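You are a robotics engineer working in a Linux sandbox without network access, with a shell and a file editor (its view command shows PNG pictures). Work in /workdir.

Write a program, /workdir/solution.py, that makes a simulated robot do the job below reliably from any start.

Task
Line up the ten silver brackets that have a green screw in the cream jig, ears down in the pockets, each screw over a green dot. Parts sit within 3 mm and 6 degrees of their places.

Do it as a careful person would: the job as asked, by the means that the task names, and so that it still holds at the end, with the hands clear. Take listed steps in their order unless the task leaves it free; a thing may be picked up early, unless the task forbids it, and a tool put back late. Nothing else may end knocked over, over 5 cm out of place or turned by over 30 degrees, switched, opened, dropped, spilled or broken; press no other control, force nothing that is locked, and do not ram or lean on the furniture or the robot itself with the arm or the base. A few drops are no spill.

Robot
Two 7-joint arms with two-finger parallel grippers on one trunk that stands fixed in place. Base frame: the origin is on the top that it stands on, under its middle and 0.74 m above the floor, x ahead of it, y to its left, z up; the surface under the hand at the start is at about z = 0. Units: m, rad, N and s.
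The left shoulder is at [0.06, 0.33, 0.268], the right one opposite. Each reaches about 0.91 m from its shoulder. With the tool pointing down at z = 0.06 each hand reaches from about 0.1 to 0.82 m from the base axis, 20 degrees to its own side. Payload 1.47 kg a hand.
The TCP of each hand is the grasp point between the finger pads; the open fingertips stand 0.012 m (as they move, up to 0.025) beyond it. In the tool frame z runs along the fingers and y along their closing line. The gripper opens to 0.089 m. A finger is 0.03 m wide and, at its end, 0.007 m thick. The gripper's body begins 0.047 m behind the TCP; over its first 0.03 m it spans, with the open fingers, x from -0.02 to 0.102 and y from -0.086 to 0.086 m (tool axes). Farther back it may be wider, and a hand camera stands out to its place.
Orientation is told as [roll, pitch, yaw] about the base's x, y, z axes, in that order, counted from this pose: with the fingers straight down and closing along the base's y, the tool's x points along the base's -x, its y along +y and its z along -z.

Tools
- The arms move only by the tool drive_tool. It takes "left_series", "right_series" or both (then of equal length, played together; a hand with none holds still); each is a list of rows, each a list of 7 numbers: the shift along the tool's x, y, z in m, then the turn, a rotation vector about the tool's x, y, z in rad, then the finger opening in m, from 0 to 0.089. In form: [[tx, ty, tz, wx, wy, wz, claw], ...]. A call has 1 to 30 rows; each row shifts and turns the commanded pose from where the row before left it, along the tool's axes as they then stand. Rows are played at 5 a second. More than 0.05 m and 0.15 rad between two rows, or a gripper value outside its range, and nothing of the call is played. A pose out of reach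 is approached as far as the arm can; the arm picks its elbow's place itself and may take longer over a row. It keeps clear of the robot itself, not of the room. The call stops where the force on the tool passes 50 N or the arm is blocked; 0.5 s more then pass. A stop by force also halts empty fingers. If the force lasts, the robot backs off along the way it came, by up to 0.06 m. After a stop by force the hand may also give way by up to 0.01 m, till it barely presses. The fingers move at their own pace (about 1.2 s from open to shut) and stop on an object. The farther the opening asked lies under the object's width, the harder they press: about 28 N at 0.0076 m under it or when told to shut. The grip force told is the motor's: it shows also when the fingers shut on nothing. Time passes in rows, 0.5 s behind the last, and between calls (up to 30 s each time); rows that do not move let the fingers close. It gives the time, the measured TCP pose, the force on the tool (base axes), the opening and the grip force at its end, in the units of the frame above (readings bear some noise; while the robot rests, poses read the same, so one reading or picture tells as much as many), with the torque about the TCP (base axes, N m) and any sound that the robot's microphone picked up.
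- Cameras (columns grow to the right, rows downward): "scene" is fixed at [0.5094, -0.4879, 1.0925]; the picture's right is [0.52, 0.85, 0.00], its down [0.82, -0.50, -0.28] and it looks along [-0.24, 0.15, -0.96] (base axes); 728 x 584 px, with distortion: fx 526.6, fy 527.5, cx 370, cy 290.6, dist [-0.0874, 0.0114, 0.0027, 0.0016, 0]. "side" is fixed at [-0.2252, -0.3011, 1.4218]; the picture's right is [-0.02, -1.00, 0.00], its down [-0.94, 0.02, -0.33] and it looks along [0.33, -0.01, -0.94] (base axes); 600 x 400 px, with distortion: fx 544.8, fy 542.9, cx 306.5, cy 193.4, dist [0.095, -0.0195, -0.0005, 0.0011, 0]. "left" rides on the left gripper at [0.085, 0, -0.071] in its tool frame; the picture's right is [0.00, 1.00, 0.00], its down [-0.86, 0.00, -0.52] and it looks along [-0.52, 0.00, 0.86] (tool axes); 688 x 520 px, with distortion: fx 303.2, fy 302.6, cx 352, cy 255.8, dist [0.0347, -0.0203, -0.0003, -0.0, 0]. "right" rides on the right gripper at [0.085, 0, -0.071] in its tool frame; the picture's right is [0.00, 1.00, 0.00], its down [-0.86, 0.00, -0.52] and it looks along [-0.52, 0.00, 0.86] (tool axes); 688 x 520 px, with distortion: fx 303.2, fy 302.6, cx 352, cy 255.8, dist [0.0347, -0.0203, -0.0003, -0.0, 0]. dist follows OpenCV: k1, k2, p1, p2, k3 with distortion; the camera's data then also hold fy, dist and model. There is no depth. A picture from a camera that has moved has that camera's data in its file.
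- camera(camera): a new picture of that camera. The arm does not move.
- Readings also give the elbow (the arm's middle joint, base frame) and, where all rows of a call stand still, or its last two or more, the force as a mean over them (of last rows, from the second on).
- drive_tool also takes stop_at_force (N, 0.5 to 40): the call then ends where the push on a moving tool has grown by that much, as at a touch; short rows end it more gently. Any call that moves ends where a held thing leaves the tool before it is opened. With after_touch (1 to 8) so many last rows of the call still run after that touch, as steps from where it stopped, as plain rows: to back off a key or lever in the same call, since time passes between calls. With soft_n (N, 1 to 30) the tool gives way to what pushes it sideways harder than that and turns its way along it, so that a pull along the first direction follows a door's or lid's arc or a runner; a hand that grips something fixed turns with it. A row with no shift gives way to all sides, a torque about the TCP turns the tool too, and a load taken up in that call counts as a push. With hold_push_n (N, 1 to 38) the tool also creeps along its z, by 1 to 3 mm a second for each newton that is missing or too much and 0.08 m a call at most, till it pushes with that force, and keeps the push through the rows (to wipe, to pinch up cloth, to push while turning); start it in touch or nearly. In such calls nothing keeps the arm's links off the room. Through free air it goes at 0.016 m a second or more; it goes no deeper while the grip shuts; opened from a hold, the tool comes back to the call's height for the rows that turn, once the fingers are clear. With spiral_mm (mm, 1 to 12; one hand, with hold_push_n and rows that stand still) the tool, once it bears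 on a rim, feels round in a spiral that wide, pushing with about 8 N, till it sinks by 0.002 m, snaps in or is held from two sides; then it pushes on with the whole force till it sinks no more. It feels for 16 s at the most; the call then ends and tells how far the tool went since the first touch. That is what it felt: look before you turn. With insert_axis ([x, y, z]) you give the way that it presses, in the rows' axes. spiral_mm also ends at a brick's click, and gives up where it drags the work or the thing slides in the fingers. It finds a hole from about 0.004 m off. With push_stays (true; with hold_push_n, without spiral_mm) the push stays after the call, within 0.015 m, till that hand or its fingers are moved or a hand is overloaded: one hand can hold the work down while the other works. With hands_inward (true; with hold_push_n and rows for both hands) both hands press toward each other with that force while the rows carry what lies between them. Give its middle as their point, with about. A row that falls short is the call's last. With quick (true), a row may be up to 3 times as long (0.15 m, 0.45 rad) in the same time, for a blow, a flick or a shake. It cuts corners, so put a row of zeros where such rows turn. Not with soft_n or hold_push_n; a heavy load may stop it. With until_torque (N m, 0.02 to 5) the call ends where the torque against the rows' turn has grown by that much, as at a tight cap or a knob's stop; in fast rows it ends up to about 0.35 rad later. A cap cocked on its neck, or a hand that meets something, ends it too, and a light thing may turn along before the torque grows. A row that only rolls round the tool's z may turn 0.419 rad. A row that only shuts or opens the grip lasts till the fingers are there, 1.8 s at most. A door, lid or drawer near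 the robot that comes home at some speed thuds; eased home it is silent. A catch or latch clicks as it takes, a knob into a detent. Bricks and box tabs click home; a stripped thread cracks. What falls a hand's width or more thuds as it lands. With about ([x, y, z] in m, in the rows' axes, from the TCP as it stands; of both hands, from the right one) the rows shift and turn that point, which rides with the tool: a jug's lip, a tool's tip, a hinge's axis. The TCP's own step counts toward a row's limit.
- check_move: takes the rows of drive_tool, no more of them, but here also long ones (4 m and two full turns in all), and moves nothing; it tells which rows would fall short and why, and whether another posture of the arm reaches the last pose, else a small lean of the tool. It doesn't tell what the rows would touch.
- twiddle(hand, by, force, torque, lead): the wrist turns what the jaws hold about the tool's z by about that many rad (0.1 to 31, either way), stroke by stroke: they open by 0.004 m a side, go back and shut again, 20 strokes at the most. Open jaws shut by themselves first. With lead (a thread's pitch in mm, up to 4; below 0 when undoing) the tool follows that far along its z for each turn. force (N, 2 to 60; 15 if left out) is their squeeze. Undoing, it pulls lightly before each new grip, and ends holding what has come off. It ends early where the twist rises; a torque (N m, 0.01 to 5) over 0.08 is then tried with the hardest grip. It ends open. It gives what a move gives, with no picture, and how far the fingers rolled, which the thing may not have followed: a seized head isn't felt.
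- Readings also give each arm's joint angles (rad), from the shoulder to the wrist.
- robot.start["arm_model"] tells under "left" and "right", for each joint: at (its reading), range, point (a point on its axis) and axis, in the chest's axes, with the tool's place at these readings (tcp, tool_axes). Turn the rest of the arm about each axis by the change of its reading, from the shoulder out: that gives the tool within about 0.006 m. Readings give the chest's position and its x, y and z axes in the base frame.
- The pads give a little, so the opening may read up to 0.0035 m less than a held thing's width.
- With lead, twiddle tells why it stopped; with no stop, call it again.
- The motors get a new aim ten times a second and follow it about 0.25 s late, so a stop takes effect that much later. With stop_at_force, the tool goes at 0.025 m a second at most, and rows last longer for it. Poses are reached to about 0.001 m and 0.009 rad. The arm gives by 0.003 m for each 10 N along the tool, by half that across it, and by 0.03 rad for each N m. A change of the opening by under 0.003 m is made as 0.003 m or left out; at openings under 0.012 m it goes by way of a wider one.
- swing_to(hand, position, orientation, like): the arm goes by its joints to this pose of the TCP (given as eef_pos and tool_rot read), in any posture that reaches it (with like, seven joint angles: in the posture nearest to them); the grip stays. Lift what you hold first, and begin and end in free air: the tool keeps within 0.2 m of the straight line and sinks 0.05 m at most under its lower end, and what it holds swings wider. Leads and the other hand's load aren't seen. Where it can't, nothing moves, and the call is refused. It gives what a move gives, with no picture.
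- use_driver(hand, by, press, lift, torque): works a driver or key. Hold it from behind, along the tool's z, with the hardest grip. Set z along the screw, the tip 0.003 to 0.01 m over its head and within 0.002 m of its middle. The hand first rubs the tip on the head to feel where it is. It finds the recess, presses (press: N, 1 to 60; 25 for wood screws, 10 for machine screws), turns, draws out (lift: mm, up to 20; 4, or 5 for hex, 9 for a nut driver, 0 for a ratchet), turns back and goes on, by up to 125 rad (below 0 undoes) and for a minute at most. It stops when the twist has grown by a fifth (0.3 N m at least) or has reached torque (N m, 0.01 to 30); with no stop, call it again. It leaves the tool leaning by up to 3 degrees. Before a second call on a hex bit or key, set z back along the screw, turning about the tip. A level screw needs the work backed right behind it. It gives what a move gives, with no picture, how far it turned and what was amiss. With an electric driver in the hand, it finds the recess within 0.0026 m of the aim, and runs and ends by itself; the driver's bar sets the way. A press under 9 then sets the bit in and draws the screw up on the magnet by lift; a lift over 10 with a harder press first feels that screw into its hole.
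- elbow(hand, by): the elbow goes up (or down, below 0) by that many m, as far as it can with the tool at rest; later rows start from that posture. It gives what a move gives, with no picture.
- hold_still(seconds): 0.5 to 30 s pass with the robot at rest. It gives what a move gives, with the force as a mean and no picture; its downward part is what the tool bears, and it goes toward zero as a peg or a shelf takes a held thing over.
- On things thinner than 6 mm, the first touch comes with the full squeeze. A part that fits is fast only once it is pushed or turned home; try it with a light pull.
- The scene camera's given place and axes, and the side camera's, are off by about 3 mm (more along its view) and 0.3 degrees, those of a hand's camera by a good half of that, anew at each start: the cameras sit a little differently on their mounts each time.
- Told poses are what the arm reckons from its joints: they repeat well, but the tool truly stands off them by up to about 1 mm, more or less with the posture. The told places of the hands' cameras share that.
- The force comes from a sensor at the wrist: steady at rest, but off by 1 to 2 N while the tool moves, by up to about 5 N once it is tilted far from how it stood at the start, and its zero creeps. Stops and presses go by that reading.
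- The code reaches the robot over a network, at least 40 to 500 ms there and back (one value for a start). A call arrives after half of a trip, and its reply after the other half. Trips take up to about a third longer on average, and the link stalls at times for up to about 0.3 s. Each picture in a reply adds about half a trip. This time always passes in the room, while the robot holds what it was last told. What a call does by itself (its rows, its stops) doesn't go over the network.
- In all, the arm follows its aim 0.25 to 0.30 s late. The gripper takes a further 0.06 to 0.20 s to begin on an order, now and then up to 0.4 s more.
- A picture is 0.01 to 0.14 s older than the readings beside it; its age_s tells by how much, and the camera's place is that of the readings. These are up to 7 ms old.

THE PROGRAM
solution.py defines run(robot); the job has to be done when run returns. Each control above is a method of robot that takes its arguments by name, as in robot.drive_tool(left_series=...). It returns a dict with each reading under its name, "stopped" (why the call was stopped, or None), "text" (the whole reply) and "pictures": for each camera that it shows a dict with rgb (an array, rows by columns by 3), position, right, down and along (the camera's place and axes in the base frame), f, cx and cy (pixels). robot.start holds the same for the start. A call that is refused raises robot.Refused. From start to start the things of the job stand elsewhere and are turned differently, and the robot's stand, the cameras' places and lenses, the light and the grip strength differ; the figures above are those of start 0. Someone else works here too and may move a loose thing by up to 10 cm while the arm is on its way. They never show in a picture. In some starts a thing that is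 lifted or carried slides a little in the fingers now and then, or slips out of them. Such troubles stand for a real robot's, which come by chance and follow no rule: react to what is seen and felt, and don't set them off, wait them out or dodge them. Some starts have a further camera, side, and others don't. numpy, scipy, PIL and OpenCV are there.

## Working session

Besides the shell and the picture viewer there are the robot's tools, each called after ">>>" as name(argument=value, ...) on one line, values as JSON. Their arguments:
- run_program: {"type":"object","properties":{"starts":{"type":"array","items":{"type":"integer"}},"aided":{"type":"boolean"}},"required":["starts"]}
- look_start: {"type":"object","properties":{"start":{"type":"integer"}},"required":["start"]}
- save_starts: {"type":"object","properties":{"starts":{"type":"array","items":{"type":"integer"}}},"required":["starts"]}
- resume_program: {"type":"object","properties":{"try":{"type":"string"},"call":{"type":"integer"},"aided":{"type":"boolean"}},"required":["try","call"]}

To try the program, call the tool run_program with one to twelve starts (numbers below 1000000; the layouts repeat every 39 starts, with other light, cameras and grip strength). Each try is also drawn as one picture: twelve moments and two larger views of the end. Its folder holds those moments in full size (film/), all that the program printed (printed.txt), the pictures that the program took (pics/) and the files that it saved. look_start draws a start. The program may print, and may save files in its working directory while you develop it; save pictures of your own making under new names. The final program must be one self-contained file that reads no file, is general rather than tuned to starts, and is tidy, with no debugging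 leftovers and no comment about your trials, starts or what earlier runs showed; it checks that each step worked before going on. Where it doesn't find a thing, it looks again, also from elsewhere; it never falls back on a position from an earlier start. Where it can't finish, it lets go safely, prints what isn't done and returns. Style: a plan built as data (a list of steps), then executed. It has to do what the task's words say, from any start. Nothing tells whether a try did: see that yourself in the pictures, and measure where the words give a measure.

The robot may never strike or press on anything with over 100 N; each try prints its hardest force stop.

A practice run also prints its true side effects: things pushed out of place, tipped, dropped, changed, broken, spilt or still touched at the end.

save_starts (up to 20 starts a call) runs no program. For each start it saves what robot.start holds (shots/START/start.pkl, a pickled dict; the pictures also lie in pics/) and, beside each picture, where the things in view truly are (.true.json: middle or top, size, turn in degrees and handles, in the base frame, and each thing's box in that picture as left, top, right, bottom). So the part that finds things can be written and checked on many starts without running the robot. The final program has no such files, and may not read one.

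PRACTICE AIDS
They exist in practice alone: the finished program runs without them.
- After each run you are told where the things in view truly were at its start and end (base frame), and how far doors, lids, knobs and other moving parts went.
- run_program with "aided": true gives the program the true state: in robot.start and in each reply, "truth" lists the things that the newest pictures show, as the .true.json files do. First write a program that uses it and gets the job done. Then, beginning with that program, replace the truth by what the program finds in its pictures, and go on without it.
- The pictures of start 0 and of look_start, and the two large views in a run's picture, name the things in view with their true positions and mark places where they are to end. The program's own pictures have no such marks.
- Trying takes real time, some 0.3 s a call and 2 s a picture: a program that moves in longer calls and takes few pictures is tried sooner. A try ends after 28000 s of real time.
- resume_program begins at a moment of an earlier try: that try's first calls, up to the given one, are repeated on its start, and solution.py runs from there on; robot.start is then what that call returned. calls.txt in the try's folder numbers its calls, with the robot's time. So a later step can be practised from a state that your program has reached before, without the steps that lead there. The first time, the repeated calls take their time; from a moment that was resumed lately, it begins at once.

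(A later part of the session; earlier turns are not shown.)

```bash
cd /workdir && cat src/h_jig.py src/i_bracket.py
```

```text
# ------------------------------------------------------------------ the jig

POCKETS = 10
PITCH = 0.04
JIG_FLOOR = 0.008
DOT_IN_POCKET = np.array([0.0083, 0.0132, 0])
DOT_DIAMETER = 0.01


def pocket_pose(jig, number):
    """Where a bracket lies in a pocket. The jig's frame is a bracket's, midway along the row."""
    return jig @ pose((0, (number - (POCKETS - 1) / 2) * PITCH, 0))


def dot_places(jig):
    return np.array([apply(pocket_pose(jig, number), DOT_IN_POCKET) for number in range(POCKETS)])


def find_dots(view):
    """Pixels of the middles of the round green dots that lie wholly in view on a cream ground."""
    count, labels, boxes, _ = cv2.connectedComponentsWithStats((view.greenness > 0.5).astype(np.uint8))
    around = np.linspace(0, 2 * np.pi, 16, endpoint=False)
    ring = DOT_DIAMETER * np.column_stack([np.cos(around), np.sin(around), 0 * around])
    dots = []
    for label in np.flatnonzero(boxes[1:, cv2.CC_STAT_AREA] >= 6) + 1:
        points = view.on_plane(np.argwhere(labels == label)[:, ::-1], JIG_FLOOR)
        areas = view.pixel_size(points) ** 2
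        if not 0.6 < np.sqrt(4 * areas.sum() / np.pi) / DOT_DIAMETER < 1.4:
            continue
        middle = np.average(points, axis=0, weights=areas)
        narrow, wide = np.sqrt(np.linalg.eigvalsh(np.cov(points[:, :2].T, aweights=areas)))
        ground = view.project(middle + ring)
        if (wide - narrow < 0.5 * np.sqrt(areas.mean()) and view.shows(middle + ring).all()
                and sample(view.not_blue, ground).min() > 0.7 and sample(view.greenness, ground).max() < 0.4):
            dots.append(view.project(middle))
    return np.array(dots).reshape(-1, 2)


def dots_on_floor(view):
    pixels = find_dots(view)
    return pixels, view.on_plane(pixels, JIG_FLOOR) if len(pixels) else np.zeros((0, 3))


def find_jig(views):
    """The jig's pose from its row of ten dots, or None."""
    dots = np.vstack([dots_on_floor(view)[1] for view in views])
    lengths = np.linalg.norm(dots[:, None] - dots, axis=2)
    rows = [np.linspace(dots[a], dots[b], POCKETS)
            for a, b in np.argwhere(np.abs(lengths - (POCKETS - 1) * PITCH) < PITCH / 4)]

    def misses(row):
        return np.minimum(np.linalg.norm(row[:, None] - dots, axis=2).min(axis=1), 0.01)

    row = min(rows, key=lambda row: misses(row).sum(), default=None)
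    if row is None or (misses(row) < 0.01).sum() < POCKETS - 3:
        return None

    # The dots lie off the jig's middle line, on the side where less of the jig is left.
    along = unit(row[-1] - row[0])
    aside = np.linspace(0.05, 0.08, 13)[:, None, None] * np.cross(along, (0, 0, 1))
    one, other = (row + aside).reshape(-1, 3), (row - aside).reshape(-1, 3)
    surplus = sum(((sample(view.not_blue, view.project(one)) - sample(view.not_blue, view.project(other)))
                   * (view.shows(one) & view.shows(other))).sum() for view in views)
    yaw = np.arctan2(along[1], along[0]) + (np.pi / 2 if surplus > 0 else -np.pi / 2)
    return flat_pose(*row.mean(axis=0)[:2], JIG_FLOOR, yaw) @ pose(-DOT_IN_POCKET)


def match_dots(view, jig, within):
    """The dots found in a picture: their pixels, their pocket numbers and how far off they lie."""
    pixels, points = dots_on_floor(view)
    offsets = points[:, None] - dot_places(jig)
    found, numbers = np.nonzero(np.linalg.norm(offsets, axis=2) < within)
    return pixels[found], numbers, offsets[found, numbers]


def calibrate(views, mount, jig):
    """A hand camera's true mount and the jig's pose that explain the dots best, and the misfit in pixels."""
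    matches = [match_dots(view, jig, PITCH / 3)[:2] for view in views]
    spread = np.array([0.002] * 3 + [0.003] * 3 + [0.02, 0.02, 0.05])

    def varied(change):
        return mount @ pose(change[:3], change[3:6]), jig @ flat_pose(*change[6:8], 0, change[8])

    def misfit(change):
        new_mount, new_jig = varied(change)
        dots = dot_places(new_jig)
        return np.concatenate([(view.project(dots[numbers], view.tool @ new_mount) - pixels).ravel()
                               for view, (pixels, numbers) in zip(views, matches)])

    best = least_squares(lambda change: np.concatenate([misfit(change), change / spread]), np.zeros(9),
                         x_scale=spread, loss="soft_l1").x
    return *varied(best), misfit(best)


def refit_jig(view, jig, number):
    """The jig as one picture shows it around a pocket; an arm's own reckoning varies along the row."""
    pixels, numbers, _ = match_dots(view, jig, 0.006)
    near = np.abs(numbers - number) <= 3
    pocket = pocket_pose(jig, number)
    spread = np.array([0.0015, 0.0015, 0.0015, 0.003])

    def varied(change):
        return pocket @ flat_pose(*change) @ inverse(pocket) @ jig

    def misfit(change):
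        off = view.project(dot_places(varied(change))[numbers[near]]) - pixels[near]
        return np.append(off.ravel() / 0.4, change / spread)

    return varied(least_squares(misfit, np.zeros(4), x_scale=spread, loss="soft_l1").x)


# ------------------------------------------------------ the bracket's shape
# Its frame lies on the ears' underside: x along the bridge, y toward the tab with the screw.

def mirrored(points):
    return np.vstack([points, np.array(points) * (1, -1, 1)])


def outline(corners, height):
    """Points about every 1.5 mm along a line through corners given in mm, each with the line's direction."""
    corners = 0.001 * np.column_stack([corners, np.full(len(corners), height)])
    points, directions = [], []
    for a, b in zip(corners, corners[1:]):
        count = max(1, round(np.linalg.norm(b - a) / 0.0015))
        points += [a + (b - a) * (n + 0.5) / count for n in range(count)]
        directions += [unit(b - a)] * count
    return np.stack([points, directions], axis=1)


def hole(x, y, half_length, half_width):
    around = np.linspace(0, 2 * np.pi, 9)
    return outline(np.column_stack([x + half_length * np.cos(around), y + half_width * np.sin(around)]), 0.7)


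HALF_TURN = np.diag([-1.0, -1.0, 1.0, 1.0])
HALF_EAR = outline([(51.1, 0), (51.1, 2.9), (53.3, 5), (53.3, 14.1), (52.4, 16), (50, 16.8), (45, 16.7), (42.9, 15.8),
                    (42.2, 13.5), (42.3, 9.5)], 0.8)
EAR = np.vstack([part * (1, side, 1) for side in (1, -1) for part in (
    HALF_EAR, outline([(40, 8), (35, 7.7)], 0.8), hole(47.85, 11.7, 1.9, 1.9))] + [hole(41.25, 0, 2, 3.2)])
EDGES = np.vstack([EAR, EAR * (-1, 1, 1)] + [outline(corners, 20) for corners in (
    [(-32, -6), (32, -6)], [(-32, 6), (3, 6)], [(13.5, 6), (32, 6)], [(3.8, 6.5), (3.8, 9.5)],
    [(12.3, 6.5), (12.3, 9.5)])])
SOLID_PARTS = 0.001 * np.array([((-33, -5.2, 19.4), (33, 5.2, 20.2)), ((4.6, 5, 19.4), (11.9, 10.5, 20.2)),
                                ((31.8, -6, 1.5), (33, 6, 19)), ((-33, -6, 1.5), (-31.8, 6, 19)),
                                ((4, 9.5, 7), (12.5, 10.5, 19))])
EAR_METAL = 0.001 * mirrored([(x, y, 1) for x, y in ((47.5, 15), (44, 12), (51.5, 12), (47.5, 8), (50.5, 7.5),
                                                     (47.5, 3.5), (37, 4.5))])
EAR_GROUND = 0.001 * mirrored([(x, y, 1) for x, y in ((56, 0), (57, 6), (57, 13), (54, 19.5), (47.5, 20.5),
                                                      (41, 19), (38, 14))])
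BRIDGE_METAL = 0.001 * mirrored([(x, 2.5, 20) for x in range(-27, 28, 9)])
BRIDGE_GROUND = 0.001 * mirrored([(x, 10, 20) for x in (-22, -17, 0, 17, 22)])
SILHOUETTE = ((EAR_METAL, EAR_GROUND), (EAR_METAL * (-1, 1, 1), EAR_GROUND * (-1, 1, 1)), (BRIDGE_METAL, BRIDGE_GROUND))
TAB_TOP = 0.001 * np.array([(x, y, 20) for x in (6, 8.3, 10.5) for y in (8, 9)])
SCREW_HEAD = 0.001 * np.array([(8.3 + x, y, 12 + z) for x in (-2, 0, 2) for y in (12.5, 14) for z in (-2, 0, 2)])


def in_sight(view, bracket, points):
    """Which points of a bracket a picture shows, hidden neither by the robot nor by the bracket itself."""
    eye = apply(inverse(bracket), view.eye)
    return view.shows(apply(bracket, points)) & ~hidden_by_boxes(eye, points + 0.001 * unit(eye - points), SOLID_PARTS)


# -------------------------------------------------------- finding brackets

def spot_brackets(view, room, coarsest=0.0026):
    """Rough poses at which a bracket's silhouette stands out against the blue table."""
    step = 0.002
    cells = room.cells[::4, ::4].reshape(-1, 3)
    cells = cells[view.shows(cells) & (view.pixel_size(cells) < coarsest) & (room.wall_distance(cells) > 0)]
    if len(cells) == 0:
        return []
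    low, high = cells.min(axis=0) - 0.08, cells.max(axis=0) + 0.08
    layers = {}
    for height in (0.001, 0.02):
        points = plane_grid(low, high, step, height)
        layers[height] = np.where(view.shows(points), sample(view.not_blue, view.project(points)), np.nan)
    bridge = layers[0.02] > 0.5
    slender = bridge & ~ndimage.maximum_filter(ndimage.minimum_filter(bridge, 13), 13)
    middles = np.argwhere(slender[33:-33, 33:-33]) + 33

    def mean_metal(turn, points, unseen):
        places = middles[:, None] + np.round(apply(turn, points)[:, :2] / step).astype(int)
        return np.nan_to_num(layers[points[0, 2]][places[..., 0], places[..., 1]], nan=unseen).mean(axis=1)

    yaws = np.arange(48) * np.pi / 48
    contrasts = np.array([[mean_metal(turn, metal, 0.5) - mean_metal(turn, ground, 0.2) for metal, ground in SILHOUETTE]
                          for turn in (flat_pose(0, 0, 0, yaw) for yaw in yaws)])
    scores = np.where(contrasts.min(axis=1) > 0.2, contrasts.mean(axis=1), 0)
    found = []
    while scores.size and scores.max() > 0.5:
        yaw, middle = np.unravel_index(scores.argmax(), scores.shape)
        found.append(flat_pose(*(low[:2] + step * middles[middle]), 0, yaws[yaw]))
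        scores[:, np.linalg.norm(middles - middles[middle], axis=1) * step < 0.025] = 0
    return found


def fit_bracket(view, guess, ranges, pivot=np.eye(4)):
    """The pose near a guess at which a bracket's edges match the picture best, and the share of them that do.

    The ranges bound the shifts along and the turns about the axes of a pivot in the bracket's frame.
    """
    edges = EDGES[in_sight(view, guess, EDGES[:, 0])]
    if len(edges) < 0.3 * len(EDGES):
        return guess, 0.0
    origin, local = guess @ pivot, apply(inverse(pivot), edges[:, 0])
    along = unit(view.project(apply(guess, edges[:, 0] + 1e-4 * edges[:, 1])) - view.project(apply(guess, edges[:, 0])))
    normals = along[:, ::-1] * (1, -1)
    levers = [np.linalg.norm(np.delete(local, axis, 1), axis=1).max() for axis in range(3)]
    strides = 2.5 * view.pixel_size(guess[:3, 3]) / np.array([1, 1, 1, *levers])
    ranges = np.array(ranges, float)
    free = np.eye(6)[ranges > 0] * strides

    def pixels_at(changes):
        turns = Rotation.from_rotvec(changes[:, 3:]).as_matrix()
        return view.project(apply(origin, local @ np.swapaxes(turns, 1, 2) + changes[:, None, :3]))

    def refine(change):
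        for reach in (3, 2, 1.5, 1.5):
            here, *moved = pixels_at(change + np.vstack([np.zeros(6), 0.1 * free]))
            offsets, strengths = view.nearest_edges(here, normals, reach)
            slopes = 10 * ((np.array(moved) - here) * normals).sum(axis=2).T
            weights = strengths / (1 + (2 * offsets / reach) ** 2)
            normal = slopes.T @ (slopes * weights[:, None]) + np.eye(len(free))
            change = change + np.linalg.solve(normal, slopes.T @ (weights * offsets)) @ free
        offsets, strengths = view.nearest_edges(pixels_at(change[None])[0], normals, 2.5)
        return np.mean(np.minimum(2 * strengths, 1) / (1 + offsets ** 4)), change

    counts = np.ceil(ranges / strides).astype(int)
    if np.prod(2.0 * counts + 1) <= 15000:
        changes = np.stack(np.meshgrid(*[np.arange(-n, n + 1) for n in counts]), axis=-1).reshape(-1, 6) * strides
    else:
        changes = np.random.default_rng(0).uniform(-1, 1, (15000, 6)) * ranges
    scores = np.concatenate([view.edge_strength(pixels_at(batch), normals).mean(axis=1)
                             for batch in np.array_split(changes, 1 + len(changes) // 1000)])
    support, change = max(map(refine, changes[np.argsort(-scores)[:1 + len(changes) // 600]]), key=lambda fit: fit[0])
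    return origin @ pose(change[:3], change[3:]) @ inverse(pivot), support


def tab_sign(view, bracket):
    """Above 0 where the tab and the screw show on the bracket's own +y side, below 0 on the other."""
    def signs_of_tab(side):
        tab, head = (view.project(apply(side, points)) for points in (TAB_TOP, SCREW_HEAD))
        return sample(view.not_blue, tab).mean() + sample(view.greenness, head).max()

    return signs_of_tab(bracket) - signs_of_tab(bracket @ HALF_TURN)


def shows_screw(view, bracket):
    """True where the green screw shows, False where it plainly is missing, None where the picture can't tell."""
    head = SCREW_HEAD[in_sight(view, bracket, SCREW_HEAD)]
    green = np.sort(sample(view.greenness, view.project(apply(bracket, head))))
    if len(head) >= 4 and green[-3] > 0.5:
        return True
    if len(head) >= 14 and green[-1] < 0.25 and view.pixel_size(bracket[:3, 3]) < 0.001:
        return False
    return None


def is_brass(view, bracket):
    metal = np.vstack([metal for metal, _ in SILHOUETTE])
    red, _, blue = sample(view.smooth, view.project(apply(bracket, metal))).T
    return np.median((red - blue) / (red + blue + 8)) > 0.16
```

```bash
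cd /workdir && cat src/m_mover.py src/n_grips.py src/p_job.py src/x_plan.py
```

```text
# ------------------------------------------------------- moving and looking

PARKED = np.array([0, -0.96, 0, 2.09, 0, 2.02, 0])
ALL_HEADINGS = np.arange(12) * np.pi / 6


def viewpoint(target, height, heading):
    """Tool pose at a given height whose camera sees a spot of the table from the side of the heading."""
    offset = 0.45 * (height + 0.071) - 0.085
    x, y = target[0] + offset * np.cos(heading), target[1] + offset * np.sin(heading)
    return flat_pose(x, y, height, heading + np.pi) @ FINGERS_DOWN


def posture_cost(postures, clearances):
    """Penalty for postures close to an obstacle or to a joint's end."""
    slack = np.minimum(postures - JOINT_MIN, JOINT_MAX - postures)
    return 100 * np.maximum(TRANSIT_MARGIN - clearances, 0) + 4 * np.maximum(0.25 - slack, 0).sum(axis=-1)


class Mover:
    """Moves one arm at a time along planned paths; the other waits folded above its shoulder."""

    def __init__(self, rig, room):
        self.rig, self.room = rig, room
        self.random = np.random.default_rng(0)
        self.working = None

    def planner(self, hand, opening=WIDE_OPEN, load=None):
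        """A planner for the time when the other arm is parked."""
        return Planner(self.room, hand, arm_spheres(OTHER[hand], PARKED), opening, load)

    def is_near(self, hand, posture, within):
        return np.abs(self.rig.spheres(hand) - arm_spheres(hand, posture, self.rig.opening(hand))).max() < within

    def travel(self, hand, goal, load=None):
        """Swing to a posture in short steps, planning anew where the arm strays."""
        for attempt in range(4):
            planner = Planner(self.room, hand, self.rig.spheres(OTHER[hand]), self.rig.opening(hand), load)
            path = planner.route(self.rig.posture(hand), goal, self.random)
            if path is None:
                break
            stops = [stop for a, b in zip(path, path[1:]) for stop in between(a, b, 0.7 / (1 + attempt))[1:]]
            if all(self.rig.swing(hand, stop) and self.is_near(hand, stop, 0.03)
                   and (load is None or self.rig.holds(hand)) for stop in stops):
                return
            self.rig.settle()
            if load is not None and not self.rig.holds(hand):
                raise StepFailed("the bracket left the fingers on the way")
        raise StepFailed(f"the {hand} arm found no way to its next posture")

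    def park(self, hand):
        if not self.is_near(hand, PARKED, 0.03):
            self.travel(hand, PARKED)

    def take_turn(self, hand):
        self.park(OTHER[hand])
        self.working = hand

    def look_at(self, target, height, headings=ALL_HEADINGS, hands=HANDS):
        """A picture of a spot from the viewpoint that is easiest to reach, or None if there is none."""
        choices = []
        for hand in hands:
            planner = self.planner(hand, self.rig.opening(hand))
            for heading in headings:
                tool = viewpoint(target, height, heading)
                postures, clearances = planner.stances(tool)
                if len(postures) == 0:
                    continue
                costs = effort(postures, self.rig.posture(hand)) + posture_cost(postures, clearances)
                best = postures[costs.argmin()]
                eye = (tool @ self.rig.mount[hand])[:3, 3]
                blockers = self.rig.sight_blockers(hand, arm_spheres(hand, best))
                if not hidden_by_spheres(eye, unit(np.array([[*target[:2], 0]]) - eye), blockers)[0]:
                    choices.append((costs.min() + 2 * (hand != self.working), hand, best))
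        for _, hand, posture in sorted(choices, key=lambda choice: choice[0])[:3]:
            try:
                self.take_turn(hand)
                self.travel(hand, posture)
            except StepFailed:
                continue
            return self.rig.look(hand)
        return None


# -------------------------------------------------------------------- grips

HOVER = 0.045  # height of a bracket's ears while it is carried


@dataclass(eq=False)
class Grip:
    """A way to hold a bracket: the tool's pose in its frame and the openings that go with it."""
    tool: np.ndarray
    width: float
    opening: float
    cost: float


def make_grip(middle, yaw, lean, width, opening, cost):
    """The fingertips reach down to a point, and the hand leans about its closing line."""
    tips = raised(flat_pose(*middle, yaw), FINGER_HALF_WIDTH * abs(np.sin(lean)))
    tool = tips @ FINGERS_DOWN @ pose(rotvec=(0, lean, 0)) @ pose((0, 0, -tip_length(width)))
    return Grip(tool, width, opening, cost + 4 * lean ** 2 + 0.8 * abs(lean))


LEANS = np.radians([0, -15, 15, -30, 30, -45])
GRIPS = sorted(
    [make_grip((0, 0, 0.0045), yaw, lean, 0.066, 0.08, 0)  # by the legs
     for yaw in (np.pi / 2, -np.pi / 2) for lean in LEANS]
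    + [make_grip((x, 0, 0.009), yaw, lean, 0.0116, 0.024, 1.5)  # across the bridge, beside the tab
       for x in (-0.018, 0.029) for yaw in (0, np.pi) for lean in LEANS[:-1]],
    key=lambda grip: grip.cost)


def hover_pose(bracket, grip):
    return raised(bracket @ grip.tool, max(HOVER - bracket[2, 3], 0.03))


def fingers_crowd(tool, opening, points):
    """Whether the open fingers would meet one of the points on their way down to a pose."""
    points = points[np.linalg.norm(points[:, :2] - tool[:2, 3], axis=1) < 0.12]
    local = np.vstack([apply(inverse(raised(tool, height)), points) for height in (0, 0.007, 0.014)])[:, None]
    boxes = finger_boxes(opening)
    return ((local > boxes[:, 0] - 0.001) & (local < boxes[:, 1] + 0.001)).all(axis=2).any()


@dataclass
class Transfer:
    """One carry: who takes the bracket how, from which posture, and where to."""
    cost: float
    hand: str
    grip: Grip
    over_source: np.ndarray
    over_target: np.ndarray
    target: np.ndarray
    pocket: int = None


class Chooser:
    """Finds the hand, grip and postures for a carry."""

    def __init__(self, mover, obstacles):
        self.mover, self.obstacles = mover, obstacles
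        self.known = {}

    def approaches(self, hand, grip, bracket):
        """Postures over a bracket's place from which the hand can go straight down, and their costs."""
        key = (hand, grip, bracket.tobytes())
            planner = self.mover.planner(hand, grip.opening)
            top, bottom = hover_pose(bracket, grip), bracket @ grip.tool
            postures, clearances = planner.stances(top)
            if len(postures):
                stride = 1 + len(postures) // 60
                postures = postures[::stride]
                clearances = np.minimum(clearances[::stride], planner.descents(postures, top, bottom))
            usable = clearances > 0
            self.known[key] = postures[usable], posture_cost(postures[usable], clearances[usable])

    def transfers(self, hand, source, target, pocket=None):
        """Ways for one hand to carry a bracket from one pose to another, the cheapest first."""
        found = []
        for grip in GRIPS:
            if any(transfer.cost < grip.cost + 1 for transfer in found):
                break
            starts, start_costs = self.approaches(hand, grip, source)
            ends, end_costs = self.approaches(hand, grip, target) if len(starts) else ([], [])
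            if len(ends) == 0:
                continue
            start_costs = start_costs + 0.2 * effort(starts, self.mover.rig.posture(hand))
            costs = start_costs[:, None] + 0.6 * effort(starts[:, None], ends) + end_costs
            start, end = np.unravel_index(costs.argmin(), costs.shape)
            crowding = 4 * fingers_crowd(source @ grip.tool, grip.opening, self.obstacles)
            found.append(Transfer(costs.min() + grip.cost + crowding, hand, grip, starts[start], ends[end], target, pocket))
        return sorted(found, key=lambda transfer: transfer.cost)


# ------------------------------------------------------------------ the job

SURVEY_HEIGHT, CLOSE_HEIGHT = 0.34, 0.07
TOUCH_FORCE = 6


@dataclass(eq=False)
class Loose:
    """A bracket that is not yet in a pocket."""
    pose: np.ndarray
    grain: float  # pixel size of the picture that its pose comes from
    has_screw: bool = None
    failures: int = 0

    def lies_at(self, other):
        return np.linalg.norm(self.pose[:2, 3] - other[:2, 3]) < 0.012 and abs(self.pose[:3, 0] @ other[:3, 0]) > 0.98


def is_gone(view, bracket):
    """Whether a picture plainly shows bare table where a part of this bracket should be."""
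    parts = [apply(bracket, metal) for metal, _ in SILHOUETTE]
    return view.pixel_size(bracket[:3, 3]) < 0.0018 and any(
        view.shows(part).all() and sample(view.not_blue, view.project(part)).mean() < 0.2 for part in parts)


class Job:
    """What is known of the table, and the steps that act on it."""

    def __init__(self, robot):
        self.rig = Rig(robot)
        self.room = Room()
        self.mover = Mover(self.rig, self.room)
        self.survey_views = []
        self.jig = {}  # its pose as each arm reckons it
        self.loose = []
        self.filled = set()

    # ---- seeing

    def observe(self, view):
        """Bring the map and the list of loose brackets up to date with a picture."""
        self.room.add(view)
        seen = []
        for guess in spot_brackets(view, self.room):
            found, support = fit_bracket(view, guess, (0.003, 0.003, 0.002, 0, 0, 0.06))
            if support < 0.55 or is_brass(view, found):
                continue
            if tab_sign(view, found) < 0:
                found = found @ HALF_TURN
            grain = view.pixel_size(found[:3, 3])
            bracket = next((known for known in self.loose if known.lies_at(found)), None)
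            if bracket is None:
                bracket = Loose(found, grain)
                self.loose.append(bracket)
            if grain < 1.3 * bracket.grain:
                bracket.pose, bracket.grain = found, grain
            screw = shows_screw(view, found)
            if screw is not None and (grain < 0.001 or bracket.has_screw is None):
                bracket.has_screw = screw
            seen.append(bracket)
        self.loose = [bracket for bracket in self.loose if bracket in seen or not is_gone(view, bracket.pose)]

    def look_at(self, *where, **how):
        view = self.mover.look_at(*where, **how)
        if view is not None:
            self.observe(view)
        return view

    def map_room(self):
        for camera, picture in self.rig.robot.start["pictures"].items():
            self.room.add(self.rig.view_of(camera, picture))
        self.room.find_walls_and_leaflets()

    def survey(self):
        """Sweep the hand cameras over the table; a repeated sweep looks from other places."""
        shift = self.mover.random.uniform(-0.1, 0.1) if self.survey_views else 0
        for y in np.arange(0.5 + shift, self.room.right + 0.1, -0.22):
            view = self.look_at((self.room.far - 0.44, y), SURVEY_HEIGHT, (np.pi / 2, -np.pi / 2),
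                                ["left" if y > 0 else "right"])
            if view is not None:
                self.survey_views.append(view)
        self.room.find_walls_and_leaflets()

    def locate_jig(self):
        self.survey()
        jig = find_jig(self.survey_views) if self.survey_views else None
        if jig is None:
            raise StepFailed("the row of green dots was not found")
        self.jig = dict.fromkeys(HANDS, jig)

    def pockets_from(self, hand):
        """The pockets in their order from this hand's end of the jig."""
        leftward = sorted(range(POCKETS), key=lambda number: pocket_pose(self.jig[hand], number)[1, 3])
        return leftward if hand == "right" else leftward[::-1]

    def calibrate_camera(self, hand):
        """Look at the dots from four sides and work out how the camera truly sits on the hand."""
        target = dot_places(self.jig[hand])[self.pockets_from(hand)[2]]
        views = [self.mover.look_at(target, height, heading + np.array([0, -0.4, 0.4]), [hand])
                 for heading, height in zip(np.arange(4) * np.pi / 2, (CLOSE_HEIGHT, 0.11) * 2)]
        views = [view for view in views if view is not None and len(find_dots(view)) >= 3]
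        if len(views) < 3:
            raise StepFailed(f"the {hand} camera saw the dots from too few sides")
        mount, jig, misfit = calibrate(views, self.rig.told_mount[hand], self.jig[hand])
        if np.median(np.abs(misfit)) > 1.5:
            raise StepFailed(f"the dots do not fit the {hand} camera's pictures")
        self.rig.mount[hand], self.jig[hand] = mount, jig
        for view in views:
            view.camera = view.tool @ mount
            self.observe(view)

    def check_screw(self, bracket):
        """Look at a bracket from the side of its tab, or else from one of its ends."""
        side = yaw_of(bracket.pose) + np.pi / 2
        for headings in (side + np.array([0, -0.5, 0.5]), side + np.array([-1.4, -1, 1, 1.4])):
            for height in (CLOSE_HEIGHT, 0.16):
                self.look_at(bracket.pose[:3, 3], height, headings)
                if bracket.has_screw is not None or bracket not in self.loose:
                    return
        bracket.failures += 1

    def next_bracket(self):
        """A loose bracket with a green screw, if possible one for the arm that is at work."""
        def order(bracket):
            return (bracket.failures, self.nearer_hand(bracket) != self.mover.working,
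                    np.linalg.norm(bracket.pose[:2, 3] - self.jig["right"][:2, 3]))

        for _ in range(POCKETS):
            sure = [bracket for bracket in self.loose if bracket.has_screw]
            unsure = [bracket for bracket in self.loose if bracket.has_screw is None and not bracket.failures]
            if len(sure) < POCKETS - len(self.filled) and unsure:
                self.check_screw(min(unsure, key=order))
            elif sure:
                return min(sure, key=order)
            else:
                self.survey()
        raise StepFailed("no further bracket with a green screw was found")

    @staticmethod
    def nearer_hand(bracket):
        return "left" if bracket.pose[1, 3] > 0 else "right"

    # ---- carrying

    def choose_transfer(self, bracket):
        others = [apply(other.pose, EDGES[:, 0]) for other in self.loose if other is not bracket]
        clutter = self.room.clutter()
        own = (np.abs(apply(inverse(bracket.pose), clutter)[:, :2]) < (0.06, 0.022)).all(axis=1)
        chooser = Chooser(self.mover, np.vstack(others + [clutter[~own]]))
        for hand in (self.nearer_hand(bracket), OTHER[self.nearer_hand(bracket)]):
            for number in (number for number in self.pockets_from(hand) if number not in self.filled):
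                transfers = chooser.transfers(hand, bracket.pose, pocket_pose(self.jig[hand], number), number)
                for transfer in transfers[bracket.failures % max(len(transfers), 1):]:
                    planner = self.mover.planner(hand, transfer.grip.width, inverse(transfer.grip.tool))
                    if planner.route(transfer.over_source, transfer.over_target, self.mover.random, patience=200):
                        return transfer
        raise StepFailed("no hand can carry the bracket to a free pocket")

    def lower(self, hand, goal, slow_from):
        """Go down to a pose, feeling for the last part of the way; returns how far above it the hand ended."""
        planner = self.mover.planner(hand, self.rig.opening(hand))
        if planner.descents(self.rig.posture(hand), self.rig.tool(hand), goal)[0] < -0.008:
            raise StepFailed(f"the {hand} arm has no room to go down")
        if not self.rig.drive(hand, raised(goal, slow_from)):
            self.rig.drive(hand, goal, stride=0.004, stop_at_force=TOUCH_FORCE)
        return self.rig.tool(hand)[2, 3] - goal[2, 3]

    def holds(self, hand, grip):
        return -0.005 < self.rig.opening(hand) - grip.width < 0.003

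    def pick(self, bracket, transfer):
        hand, grip = transfer.hand, transfer.grip
        self.mover.take_turn(hand)
        self.rig.set_opening(hand, grip.opening)
        self.mover.travel(hand, transfer.over_source)
        planned = bracket.pose
        view = self.rig.look(hand)
        self.observe(view)
        found, support = fit_bracket(view, bracket.pose, (0.004, 0.004, 0.004, 0, 0, 0.04))
        shift, turn = gap(planned, found)
        print("DBG hover", round(support, 2), found[:3, 3].round(4), round(np.degrees(yaw_of(found)), 1), round(shift, 4), round(turn, 2), bracket.has_screw)
        if bracket not in self.loose or not bracket.has_screw or support < 0.55 or shift > 0.015 or turn > 0.3:
            raise StepFailed("the bracket does not lie as it was seen before")
        short = self.lower(hand, found @ grip.tool, 0.024)
        if short > 0.002:
            raise StepFailed("the fingers touched something on their way down")
        self.rig.set_opening(hand, grip.width - 0.009)
        print("DBG grip", round(short, 4), self.rig.opening(hand), self.rig.readings[hand + "_grasp_force"], self.rig.readings[hand + "_ft_force"])
        if not self.holds(hand, grip):
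            raise StepFailed(f"the fingers shut to {self.rig.opening(hand):.3f} m")
        self.loose.remove(bracket)
        self.rig.drive(hand, hover_pose(found, grip))
        if not self.holds(hand, grip):
            raise StepFailed("the bracket left the fingers as it was lifted")

    def place(self, transfer):
        hand, grip, number = transfer.hand, transfer.grip, transfer.pocket
        self.mover.travel(hand, transfer.over_target, inverse(grip.tool))
        if not self.holds(hand, grip):
            raise StepFailed("the bracket left the fingers on the way")
        view = self.rig.look(hand)
        pads = grip.tool @ pose((0, 0, 0.012))
        held, support = fit_bracket(view, view.tool @ inverse(grip.tool), (0.008, 0.0005, 0.008, 0, 0.3, 0), pads)
        load = inverse(view.tool) @ held
        old = pocket_pose(self.jig[hand], number)
        self.jig[hand] = refit_jig(view, self.jig[hand], number)
        seat = pocket_pose(self.jig[hand], number)
        slide = inverse(pads) @ grip.tool @ load @ pads
        print("DBG held", round(support, 2), (slide[:3, 3] * 1000).round(1), np.degrees(rotvec_of(slide[:3, :3])).round(1), "jig", ((seat - old)[:3, 3] * 1000).round(1), match_dots(view, self.jig[hand], 0.006)[1])
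        short = self.lower(hand, raised(seat @ inverse(load), 0.0005), 0.014)
        print("DBG down", round(short, 4), self.rig.readings["stopped"], self.rig.readings[hand + "_ft_force"], self.rig.opening(hand))
        self.rig.set_opening(hand, grip.width + 0.008)
        self.rig.drive(hand, hover_pose(seat, grip))
        view = self.rig.look(hand)
        found, support = fit_bracket(view, seat, (0.003, 0.003, 0.002, 0.01, 0.01, 0.02))
        off = inverse(seat) @ found
        print("DBG seat", round(support, 2), (off[:3, 3] * 1000).round(1), np.degrees(rotvec_of(off[:3, :3])).round(1))
        self.filled.add(number)

    def seat_bracket(self):
        bracket = self.next_bracket()
        try:
            transfer = self.choose_transfer(bracket)
            print("DBG", self.rig.readings["time"], transfer.hand, transfer.pocket, transfer.grip.width, np.degrees(np.arcsin(transfer.grip.tool[2, 0])).round(), round(transfer.cost, 1), bracket.pose[:2, 3].round(3))
            self.pick(bracket, transfer)
            self.place(transfer)
        except StepFailed:
            bracket.failures += 1
            raise

    def let_go(self):
        """Open the working hand and take it up, clear of the things on the table."""
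        hand = self.mover.working
        if hand:
            self.rig.set_opening(hand, min(self.rig.opening(hand) + 0.012, WIDE_OPEN))
            tool = self.rig.tool(hand)
            if tool[2, 3] < CLOSE_HEIGHT - 0.005:
                self.rig.drive(hand, raised(tool, CLOSE_HEIGHT - tool[2, 3]))


# ----------------------------------------------------------------- the plan

@dataclass
class Step:
    name: str
    action: callable
    arguments: tuple = ()
    tries: int = 3


def make_plan(job):
    return [
        Step("map the table, its walls and the leaflets", job.map_room, tries=1),
        Step("survey the table and find the jig", job.locate_jig),
        *[Step(f"calibrate the {hand} camera", job.calibrate_camera, (hand,)) for hand in HANDS],
        *[Step(f"seat bracket {count + 1} of {POCKETS}", job.seat_bracket, tries=6) for count in range(POCKETS)],
        *[Step(f"take the {hand} hand clear", job.mover.park, (hand,)) for hand in HANDS],
    ]


def carry_out(job, step):
    for _ in range(step.tries):
        try:
            step.action(*step.arguments)
            return True
        except StepFailed as failure:
            print(f"{step.name}: {failure}")
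            job.let_go()
    return False


def run(robot):
    job = Job(robot)
    plan = make_plan(job)
    for index, step in enumerate(plan):
        if not carry_out(job, step):
            print("Not done:", "; ".join(left.name for left in plan[index:]))
            return
    print("All ten brackets lie in their pockets.")
```

```bash
cd /workdir && cat x_dbg.py x_choose.py x_r2.py x_carry.py x_log.py x_v.py x_room.py common.py; ls; ls runs
```

```text
# ---- dev instrumentation
import pickle as _pk
_run = run
def run(robot):
    views = []
    look, swing = Rig.look, Rig.swing
    def my_look(self, camera):
        v = look(self, camera); d = {k: getattr(v, k) for k in ('camera','matrix','distortion','hand','tool','opening')}
        d['time'] = self.readings['time']; d['posture'] = {h: self.posture(h) for h in HANDS}; d['truth'] = self.last_truth; views.append(d); print('DBG pic', len(views) - 1, d['time'])
        _pk.dump((views, self.told_mount, self.mount), open('views.pkl', 'wb')); return v
    class Proxy:
        def __getattr__(self, n): return getattr(robot, n)
        def camera(self, **k):
            r = robot.camera(**k); Rig.last_truth = r.get('truth'); return r
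    def my_swing(self, h, q):
        q0 = self.posture(h); ok = swing(self, h, q); e = np.abs(self.spheres(h) - arm_spheres(h, q, self.opening(h))).max()
        if not ok or e > 0.02: print('DBG swing', h, ok, q0.round(2), q.round(2), self.posture(h).round(2), round(e, 3), self.readings['stopped'], self.opening(h), self.tool(h)[:3, 3])
        return ok
    drive = Rig.drive
    def off(a, b):
        d = inverse(a) @ b; return (d[:3, 3] * 1000).round(1), np.degrees(rotvec_of(d[:3, :3])).round(1)
    def my_drive(self, h, goal, *a, **k):
        r = drive(self, h, goal, *a, **k)
        if r: print('DBG drv stop', *off(goal, self.tool(h)), r[:110], self.readings[h + '_ft_force'], self.opening(h))
        return r
    Rig.look, Rig.swing, Rig.drive = my_look, my_swing, my_drive
    if hasattr(Job, 'let_go') and EXTRA_PICS:
        let_go = Job.let_go
        def my_let_go(self):
            h = self.mover.working; spot = self.rig.tool(h)[:3, 3]; print('DBG failure at', spot, self.rig.readings['text'][:200])
            let_go(self)
            for k in range(3): self.look_at(spot, 0.16, k * 2.1 + np.array([0, -0.5, 0.5]), [h])
        Job.let_go = my_let_go
    _run(Proxy())
    print(' ' * 1600)
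EXTRA_PICS = True
from x_room import *
import sys,collections
cnt=collections.Counter()
for s in map(int,sys.argv[1:]):
    rig,room=room_of(s); jx,jy=jig_of(s); jig=flat_pose(jx,jy-0.007,JIG_FLOOR,0); mv=Mover(rig,room)
    # truth-like leaflet for planning tests
    lf=[t for t in truth(s) if t['name']=='leaflet' and abs(t['centre'][1]-jy)<0.3]
    if lf: c=lf[0]['centre']; room.leaflets=np.array([[c[0]-0.1,c[1]-0.215,c[1]+0.215],[c[0]-0.1,jy+0.56,jy+1.0]])
    B=[flat_pose(*t['centre'][:2],0,np.radians(t['yaw'])) for t in truth(s) if t['name']=='zinc bracket']
    bare=[flat_pose(*t['centre'][:2],0,np.radians(t['yaw'])) for t in truth(s) if 'bare' in t['name']]
    B.sort(key=lambda b:(b[1,3]<0,np.linalg.norm(b[:2,3]-jig[:2,3]))); free=list(range(10)); Q={h:PARKED for h in HANDS}; rig.posture=lambda h:Q[h]
    t0=time.time(); line=[]
    while B:
        b=B.pop(0); obs=np.vstack([apply(o,EDGES[:,0]) for o in B+bare]+[room.clutter()]); ch=Chooser(mv,obs); best=None
        for h in (HANDS if b[1,3]>0 else HANDS[::-1]):
            for n in (free[::-1] if h=='left' else free):
                tr=ch.transfers(h,b,pocket_pose(jig,n),n)
                if tr: best=tr[0]; break
            if best: break
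        if not best: line.append(f'NONE{b[:2,3].round(2)}'); continue
        h=best.hand; free.remove(best.pocket); g=best.grip
        if mv.working!=h: Q[h]=PARKED
        mv.working=h
        r1=mv.planner(h,g.opening).route(Q[h],best.over_source,mv.random)
        pl=mv.planner(h,g.width,inverse(g.tool)); r2=pl.route(best.over_source,best.over_target,mv.random); Q[h]=best.over_target
        zmax=max((link_frames(h,between(a,c))[:,6]@pl.load)[:,2,3].max() for a,c in zip(r2,r2[1:])) if r2 else -1
        lean=int(round(np.degrees(np.arcsin(g.tool[2,0]))))
        line.append(f"{h[0]}{best.pocket}{'A' if g.width>.05 else 'B'}{lean or ''}:{best.cost:.1f}"+(f'[{len(r1) if r1 else "X"}]' if not r1 or len(r1)>3 else '')+(f'(z{zmax:.2f})' if not 0<zmax<0.065 else ''))
    print(s,round(jx,2),round(jy,2),' '.join(line),round(time.time()-t0),flush=True)
from x_v import *
import sys
np.set_printoptions(suppress=True,linewidth=200,precision=3)
def start_views(d):
    import json
    out=[]
    s=int(d.split('start')[1])
    st=load(s%39) if s<39 else None
    class R: start=st
    rig=Rig(R)
    return [rig.view_of(c,p) for c,p in st['pictures'].items()]
def room_for(d,n):
    vs,told,mount=run_views(d)
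    room=Room()
    for v in start_views(d): room.add(v)
    room.find_walls_and_leaflets()
    print('start',room.far,room.right,room.left,room.leaflets)
    for v in vs[:n]: room.add(v)
    room.find_walls_and_leaflets()
    print('survey',room.far,room.right,room.left,room.leaflets)
    return room,vs
if __name__=='__main__':
    d=sys.argv[1]
    vs,_,_=run_views(d); n=sum(v.tool[2,3]>0.3 for v in vs[:8]); print(n,[v.tool[:3,3] for v in vs[:8]])
    room,vs=room_for(d,n)
    im=np.dstack([room.blueness*255]*3); im[room.weight==0]=(120,0,0)
    im=np.ascontiguousarray(im[::-1,::-1].astype(np.uint8)); save('t.png',cv2.resize(im,None,fx=2,fy=2))
from x_v import *
np.set_printoptions(suppress=True,linewidth=200,precision=2)
def carries(d):
    """(held view, seat view, grip, seat pose, number) of an x_dbg run"""
    vs,_,_=run_views(d); last=None; out=[]; cur=None
    jig=find_jig([v for v in vs[:14] if v.tool[2,3]>0.3])
    for l in open(f'runs/{d}/printed.txt'):
        w=l.split()
        if l.startswith('DBG pic'): last=int(w[2])
        elif len(w)>4 and w[0]=='DBG' and w[2] in HANDS and w[1][0].isdigit(): number=int(w[3])
        elif l.startswith('DBG held'): held=last
        elif l.startswith('DBG seat'):
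            v=vs[held]; j=refit_jig(v,refit_jig(v,jig,number),number); seat=pocket_pose(j,number)
            grip=min([g for g in GRIPS if abs(g.width-v.opening)<0.01],key=lambda g:sum(gap(hover_pose(seat,g),v.tool)))
            out.append((v,vs[last],grip,seat,number,held))
    return out
def kind(g): return ('A' if g.width>0.03 else 'B')+'%+d'%np.degrees(np.arcsin(g.tool[2,0])).round()+('t' if (g.tool@pose((0.085,0,-0.07)))[1,3]>0.01 else 'f')
if __name__=='__main__':
    import collections
    res=collections.defaultdict(list)
    for s in (1,2,3,4,5,6,8):
        for v,v2,grip,seat,n,i in carries(f'012_start{s}'):
            pads = grip.tool @ pose((0, 0, 0.012))
            held, support = fit_bracket(v, v.tool @ inverse(grip.tool), (0.008, 0.0005, 0.008, 0, 0.3, 0), pads)
            slide = inverse(pads) @ grip.tool @ inverse(v.tool)@held @ pads
            f,s2=fit_bracket(v2,seat,(0.003,0.003,0.002,0.01,0.01,0.02)); off=inverse(seat)@f
            res[kind(grip)].append((s,i,support,*slide[[0,2],3]*1000,np.degrees(rotvec_of(slide[:3,:3]))[1],s2,*off[:3,3]*1000,*np.degrees(rotvec_of(off[:3,:3]))))
    for k in sorted(res):
        r=np.array(res[k]); print(k,len(r)); print('  med',np.median(r[:,2:],0)); print('  min',r[:,2:].min(0)); print('  max',r[:,2:].max(0)); print('  worst',r[r[:,2].argmin(),:2],r[r[:,6].argmin(),:2])
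import sys,glob,re,pickle,numpy as np
for d in sorted(glob.glob(f'runs/{sys.argv[1]}_*')):
    print('==',d)
    for l in open(d+'/printed.txt'):
        l=l.rstrip()
        if not l or re.match(r'DBG (pic|hover|grip|held|down|seat|\d)|left_|right_',l) or 'changed by as much' in l: continue
        print('  ',l[:230])
from lib import *
from common import *
import pickle
def views_of(d):
    vs,told,mount=pickle.load(open(f'runs/{d}/views.pkl','rb')); out=[]
    for v in vs:
        v=View(**v); v.rgb=v.rgb.astype(np.float32)
        if v.hand: v.camera=v.tool@mount[v.hand]
        out.append(v)
    return out,told,mount
def ortho(v,T,hx,hy,res,z):
    X,Y=np.meshgrid(np.arange(-hx,hx+1e-9,res),np.arange(hy,-hy-1e-9,-res))
    px=v.project(apply(T,np.stack([X,Y,0*X+z],-1))).astype(np.float32)
    return np.clip(cv2.remap(v.rgb,px,None,cv2.INTER_CUBIC),0,255).astype(np.uint8)
import glob
def run_views(d):
    """views of a run made with x_dbg.py"""
    vs,told,mount=pickle.load(open(f'runs/{d}/views.pkl','rb')); fs=[f for f in sorted(glob.glob(f'runs/{d}/pics/*.png'),key=lambda f:int(f.split('/')[-1].split('_')[0])) if '/000_' not in f]
    assert len(fs)>=len(vs),(len(fs),len(vs))
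    out=[]
    for m,f in zip(vs,fs):
        v=View(cv2.imread(f)[...,::-1].astype(np.float32),m['camera'],m['matrix'],m['distortion'],m['hand'],m['tool'],m['opening'])
        if v.hand: v.camera=v.tool@mount[v.hand]
        S=[arm_spheres(h,m['posture'][h])[(SPHERE_LINK<=4)|(h!=v.hand)] for h in HANDS]
        v.cover(np.vstack(S+[MAST_SPHERES,BASE_SPHERES])); v.time=m['time']; v.file=f; out.append(v)
    return out,told,mount
def overlay(v,poses,box=None,k=2):
    im=cv2.resize(v.rgb.astype(np.uint8),None,fx=k,fy=k,interpolation=cv2.INTER_CUBIC)
    for B,col in zip(poses,[(255,0,0),(0,255,255),(255,255,0),(255,0,255)]*5):
        E=EDGES[in_sight(v,B,EDGES[:,0]),0]
        for p in v.project(apply(B,E)): cv2.circle(im,tuple(((p+0.5)*k-0.5).round().astype(int).tolist()),1,col,-1)
    if box: im=im[box[1]*k:box[3]*k,box[0]*k:box[2]*k]
    return im
from lib import *
from common import load,truth
import time
class Fake:
    def __init__(s,st): s.start=st
def jig_of(s):
    T=truth(s); bare=max([t['centre'] for t in T if 'bare' in t['name']],key=lambda c:c[1]); return bare[0]-0.155,bare[1]-0.158
def room_of(s):
    rig=Rig(Fake(load(s))); room=Room()
    for c,p in rig.robot.start['pictures'].items(): room.add(rig.view_of(c,p))
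    room.find_walls_and_leaflets(); return rig,room
if __name__=='__main__':
  for s in range(39):
    t=time.time(); rig,room=room_of(s); jx,jy=jig_of(s)
    lf=[(round(t['centre'][0]-0.0965,3),round(t['centre'][1]-.21,2),round(t['centre'][1]+.21,2),t['yaw']) for t in truth(s) if t['name']=='leaflet']
    L=room.leaflets; 
    runs=np.split(L,np.flatnonzero(L[1:,1]>L[:-1,2])+1) if len(L) else []
    cl=[round(Planner(room,h,rig.spheres(OTHER[h]),.089).clearance(rig.posture(h))[0],3) for h in HANDS]
    print(s,round(jx,2),round(jy,2),'R',round(room.right-jy,3),'F',round(room.far-jx,3),'L',round(room.left,2),[(r[:5,0].round(3).tolist(),round(r[0,1],2),round(r[-1,2],2)) for r in runs[:1]],lf[:1],cl)
import pickle,json,glob,numpy as np,cv2
def load(s): return pickle.load(open(f'/workdir/shots/{s}/start.pkl','rb'))
def truth(s):
    th={}
    for f in glob.glob(f'/workdir/shots/{s}/pics/*.true.json'):
        for t in json.load(open(f))['things']:
            th[(t['name'],tuple(t['centre']))]=t
    return list(th.values())
def proj(p,P):
    P=np.asarray(P,float); R=np.array([p['right'],p['down'],p['along']])
    q=(P-np.asarray(p['position']))@R.T
    x=q[...,0]/q[...,2]; y=q[...,1]/q[...,2]
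    k1,k2,p1,p2,k3=p['dist']; r2=x*x+y*y
    d=1+k1*r2+k2*r2*r2+k3*r2**3
    u=p['f']*(x*d+2*p1*x*y+p2*(r2+2*x*x))+p['cx']; v=p['fy']*(y*d+p1*(r2+2*y*y)+2*p2*x*y)+p['cy']
    bad=(q[...,2]<=0)|(r2>3)
    return np.stack([np.where(bad,-1e3,u),np.where(bad,-1e3,v)],-1)
def rect(p,x0,x1,y0,y1,res,z=0):
    xs=np.arange(x1,x0,-res); ys=np.arange(y1,y0,-res)
    X,Y=np.meshgrid(xs,ys,indexing='ij')
    uv=proj(p,np.stack([X,Y,np.full_like(X,z)],-1)).astype(np.float32)
    return cv2.remap(p['rgb'],uv[...,0],uv[...,1],cv2.INTER_CUBIC)
def loadpic(f):
    p=json.load(open(f[:-4]+'.json')); p['rgb']=cv2.imread(f)[...,::-1].copy(); return p
def save(f,im): cv2.imwrite(f,np.ascontiguousarray(im[...,::-1]))
def rectf(p,c,yaw,hx,hy,res,z):
    """image columns = local x, rows = -local y"""
    xs=np.arange(-hx,hx+1e-9,res); ys=np.arange(hy,-hy-1e-9,-res)
    X,Y=np.meshgrid(xs,ys); co,si=np.cos(yaw),np.sin(yaw)
    uv=proj(p,np.stack([c[0]+co*X-si*Y,c[1]+si*X+co*Y,np.full_like(X,z)],-1)).astype(np.float32)
    return cv2.remap(p['rgb'],uv[...,0],uv[...,1],cv2.INTER_CUBIC)
def grid(im,hx,hy,res,step=0.01):
    im=im.copy(); ov=im.copy()
    for x in np.arange(-int(hx/step),int(hx/step)+1)*step:
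        u=int(round((x+hx)/res)); cv2.line(ov,(u,0),(u,im.shape[0]),(255,255,0) if abs(x)>1e-9 else (255,0,0),1); cv2.putText(im,str(int(round(x*1000))),(u+2,12),0,0.4,(255,255,255))
    for y in np.arange(-int(hy/step),int(hy/step)+1)*step:
        v=int(round((hy-y)/res)); cv2.line(ov,(0,v),(im.shape[1],v),(255,255,0) if abs(y)>1e-9 else (255,0,0),1); cv2.putText(im,str(int(round(y*1000))),(2,v-2),0,0.4,(255,255,255))
    return cv2.addWeighted(im,0.65,ov,0.35,0)
build.sh
carve.py
common.py
edge_rec.npy
feas.py
hull.pkl
kin0.py
lay.py
lib.py
nulls.py
pics
probe_an.py
runs
shots
showhull.py
solution.py
src
start0
t.png
v
x_c2.py
x_carry.py
x_choose.py
x_dbg.py
x_det.py
x_e2.py
x_e3.py
x_e4.py
x_exp.py
x_log.py
x_m1.py
x_m2.py
x_probe.py
x_r2.py
x_r3.py
x_r4.py
x_r5.py
x_r6.py
x_room.py
x_run1.py
x_shape.py
x_t.py
x_v.py
xlib.py
003_start2
004_start27
005_start27
006_start27
007_start0
007_start9
008_start0
008_start14
008_start9
009_start0
009_start14
010_start14
011_start14
011_start9
012_start1
012_start2
012_start3
012_start4
012_start5
012_start6
012_start7
012_start8
```

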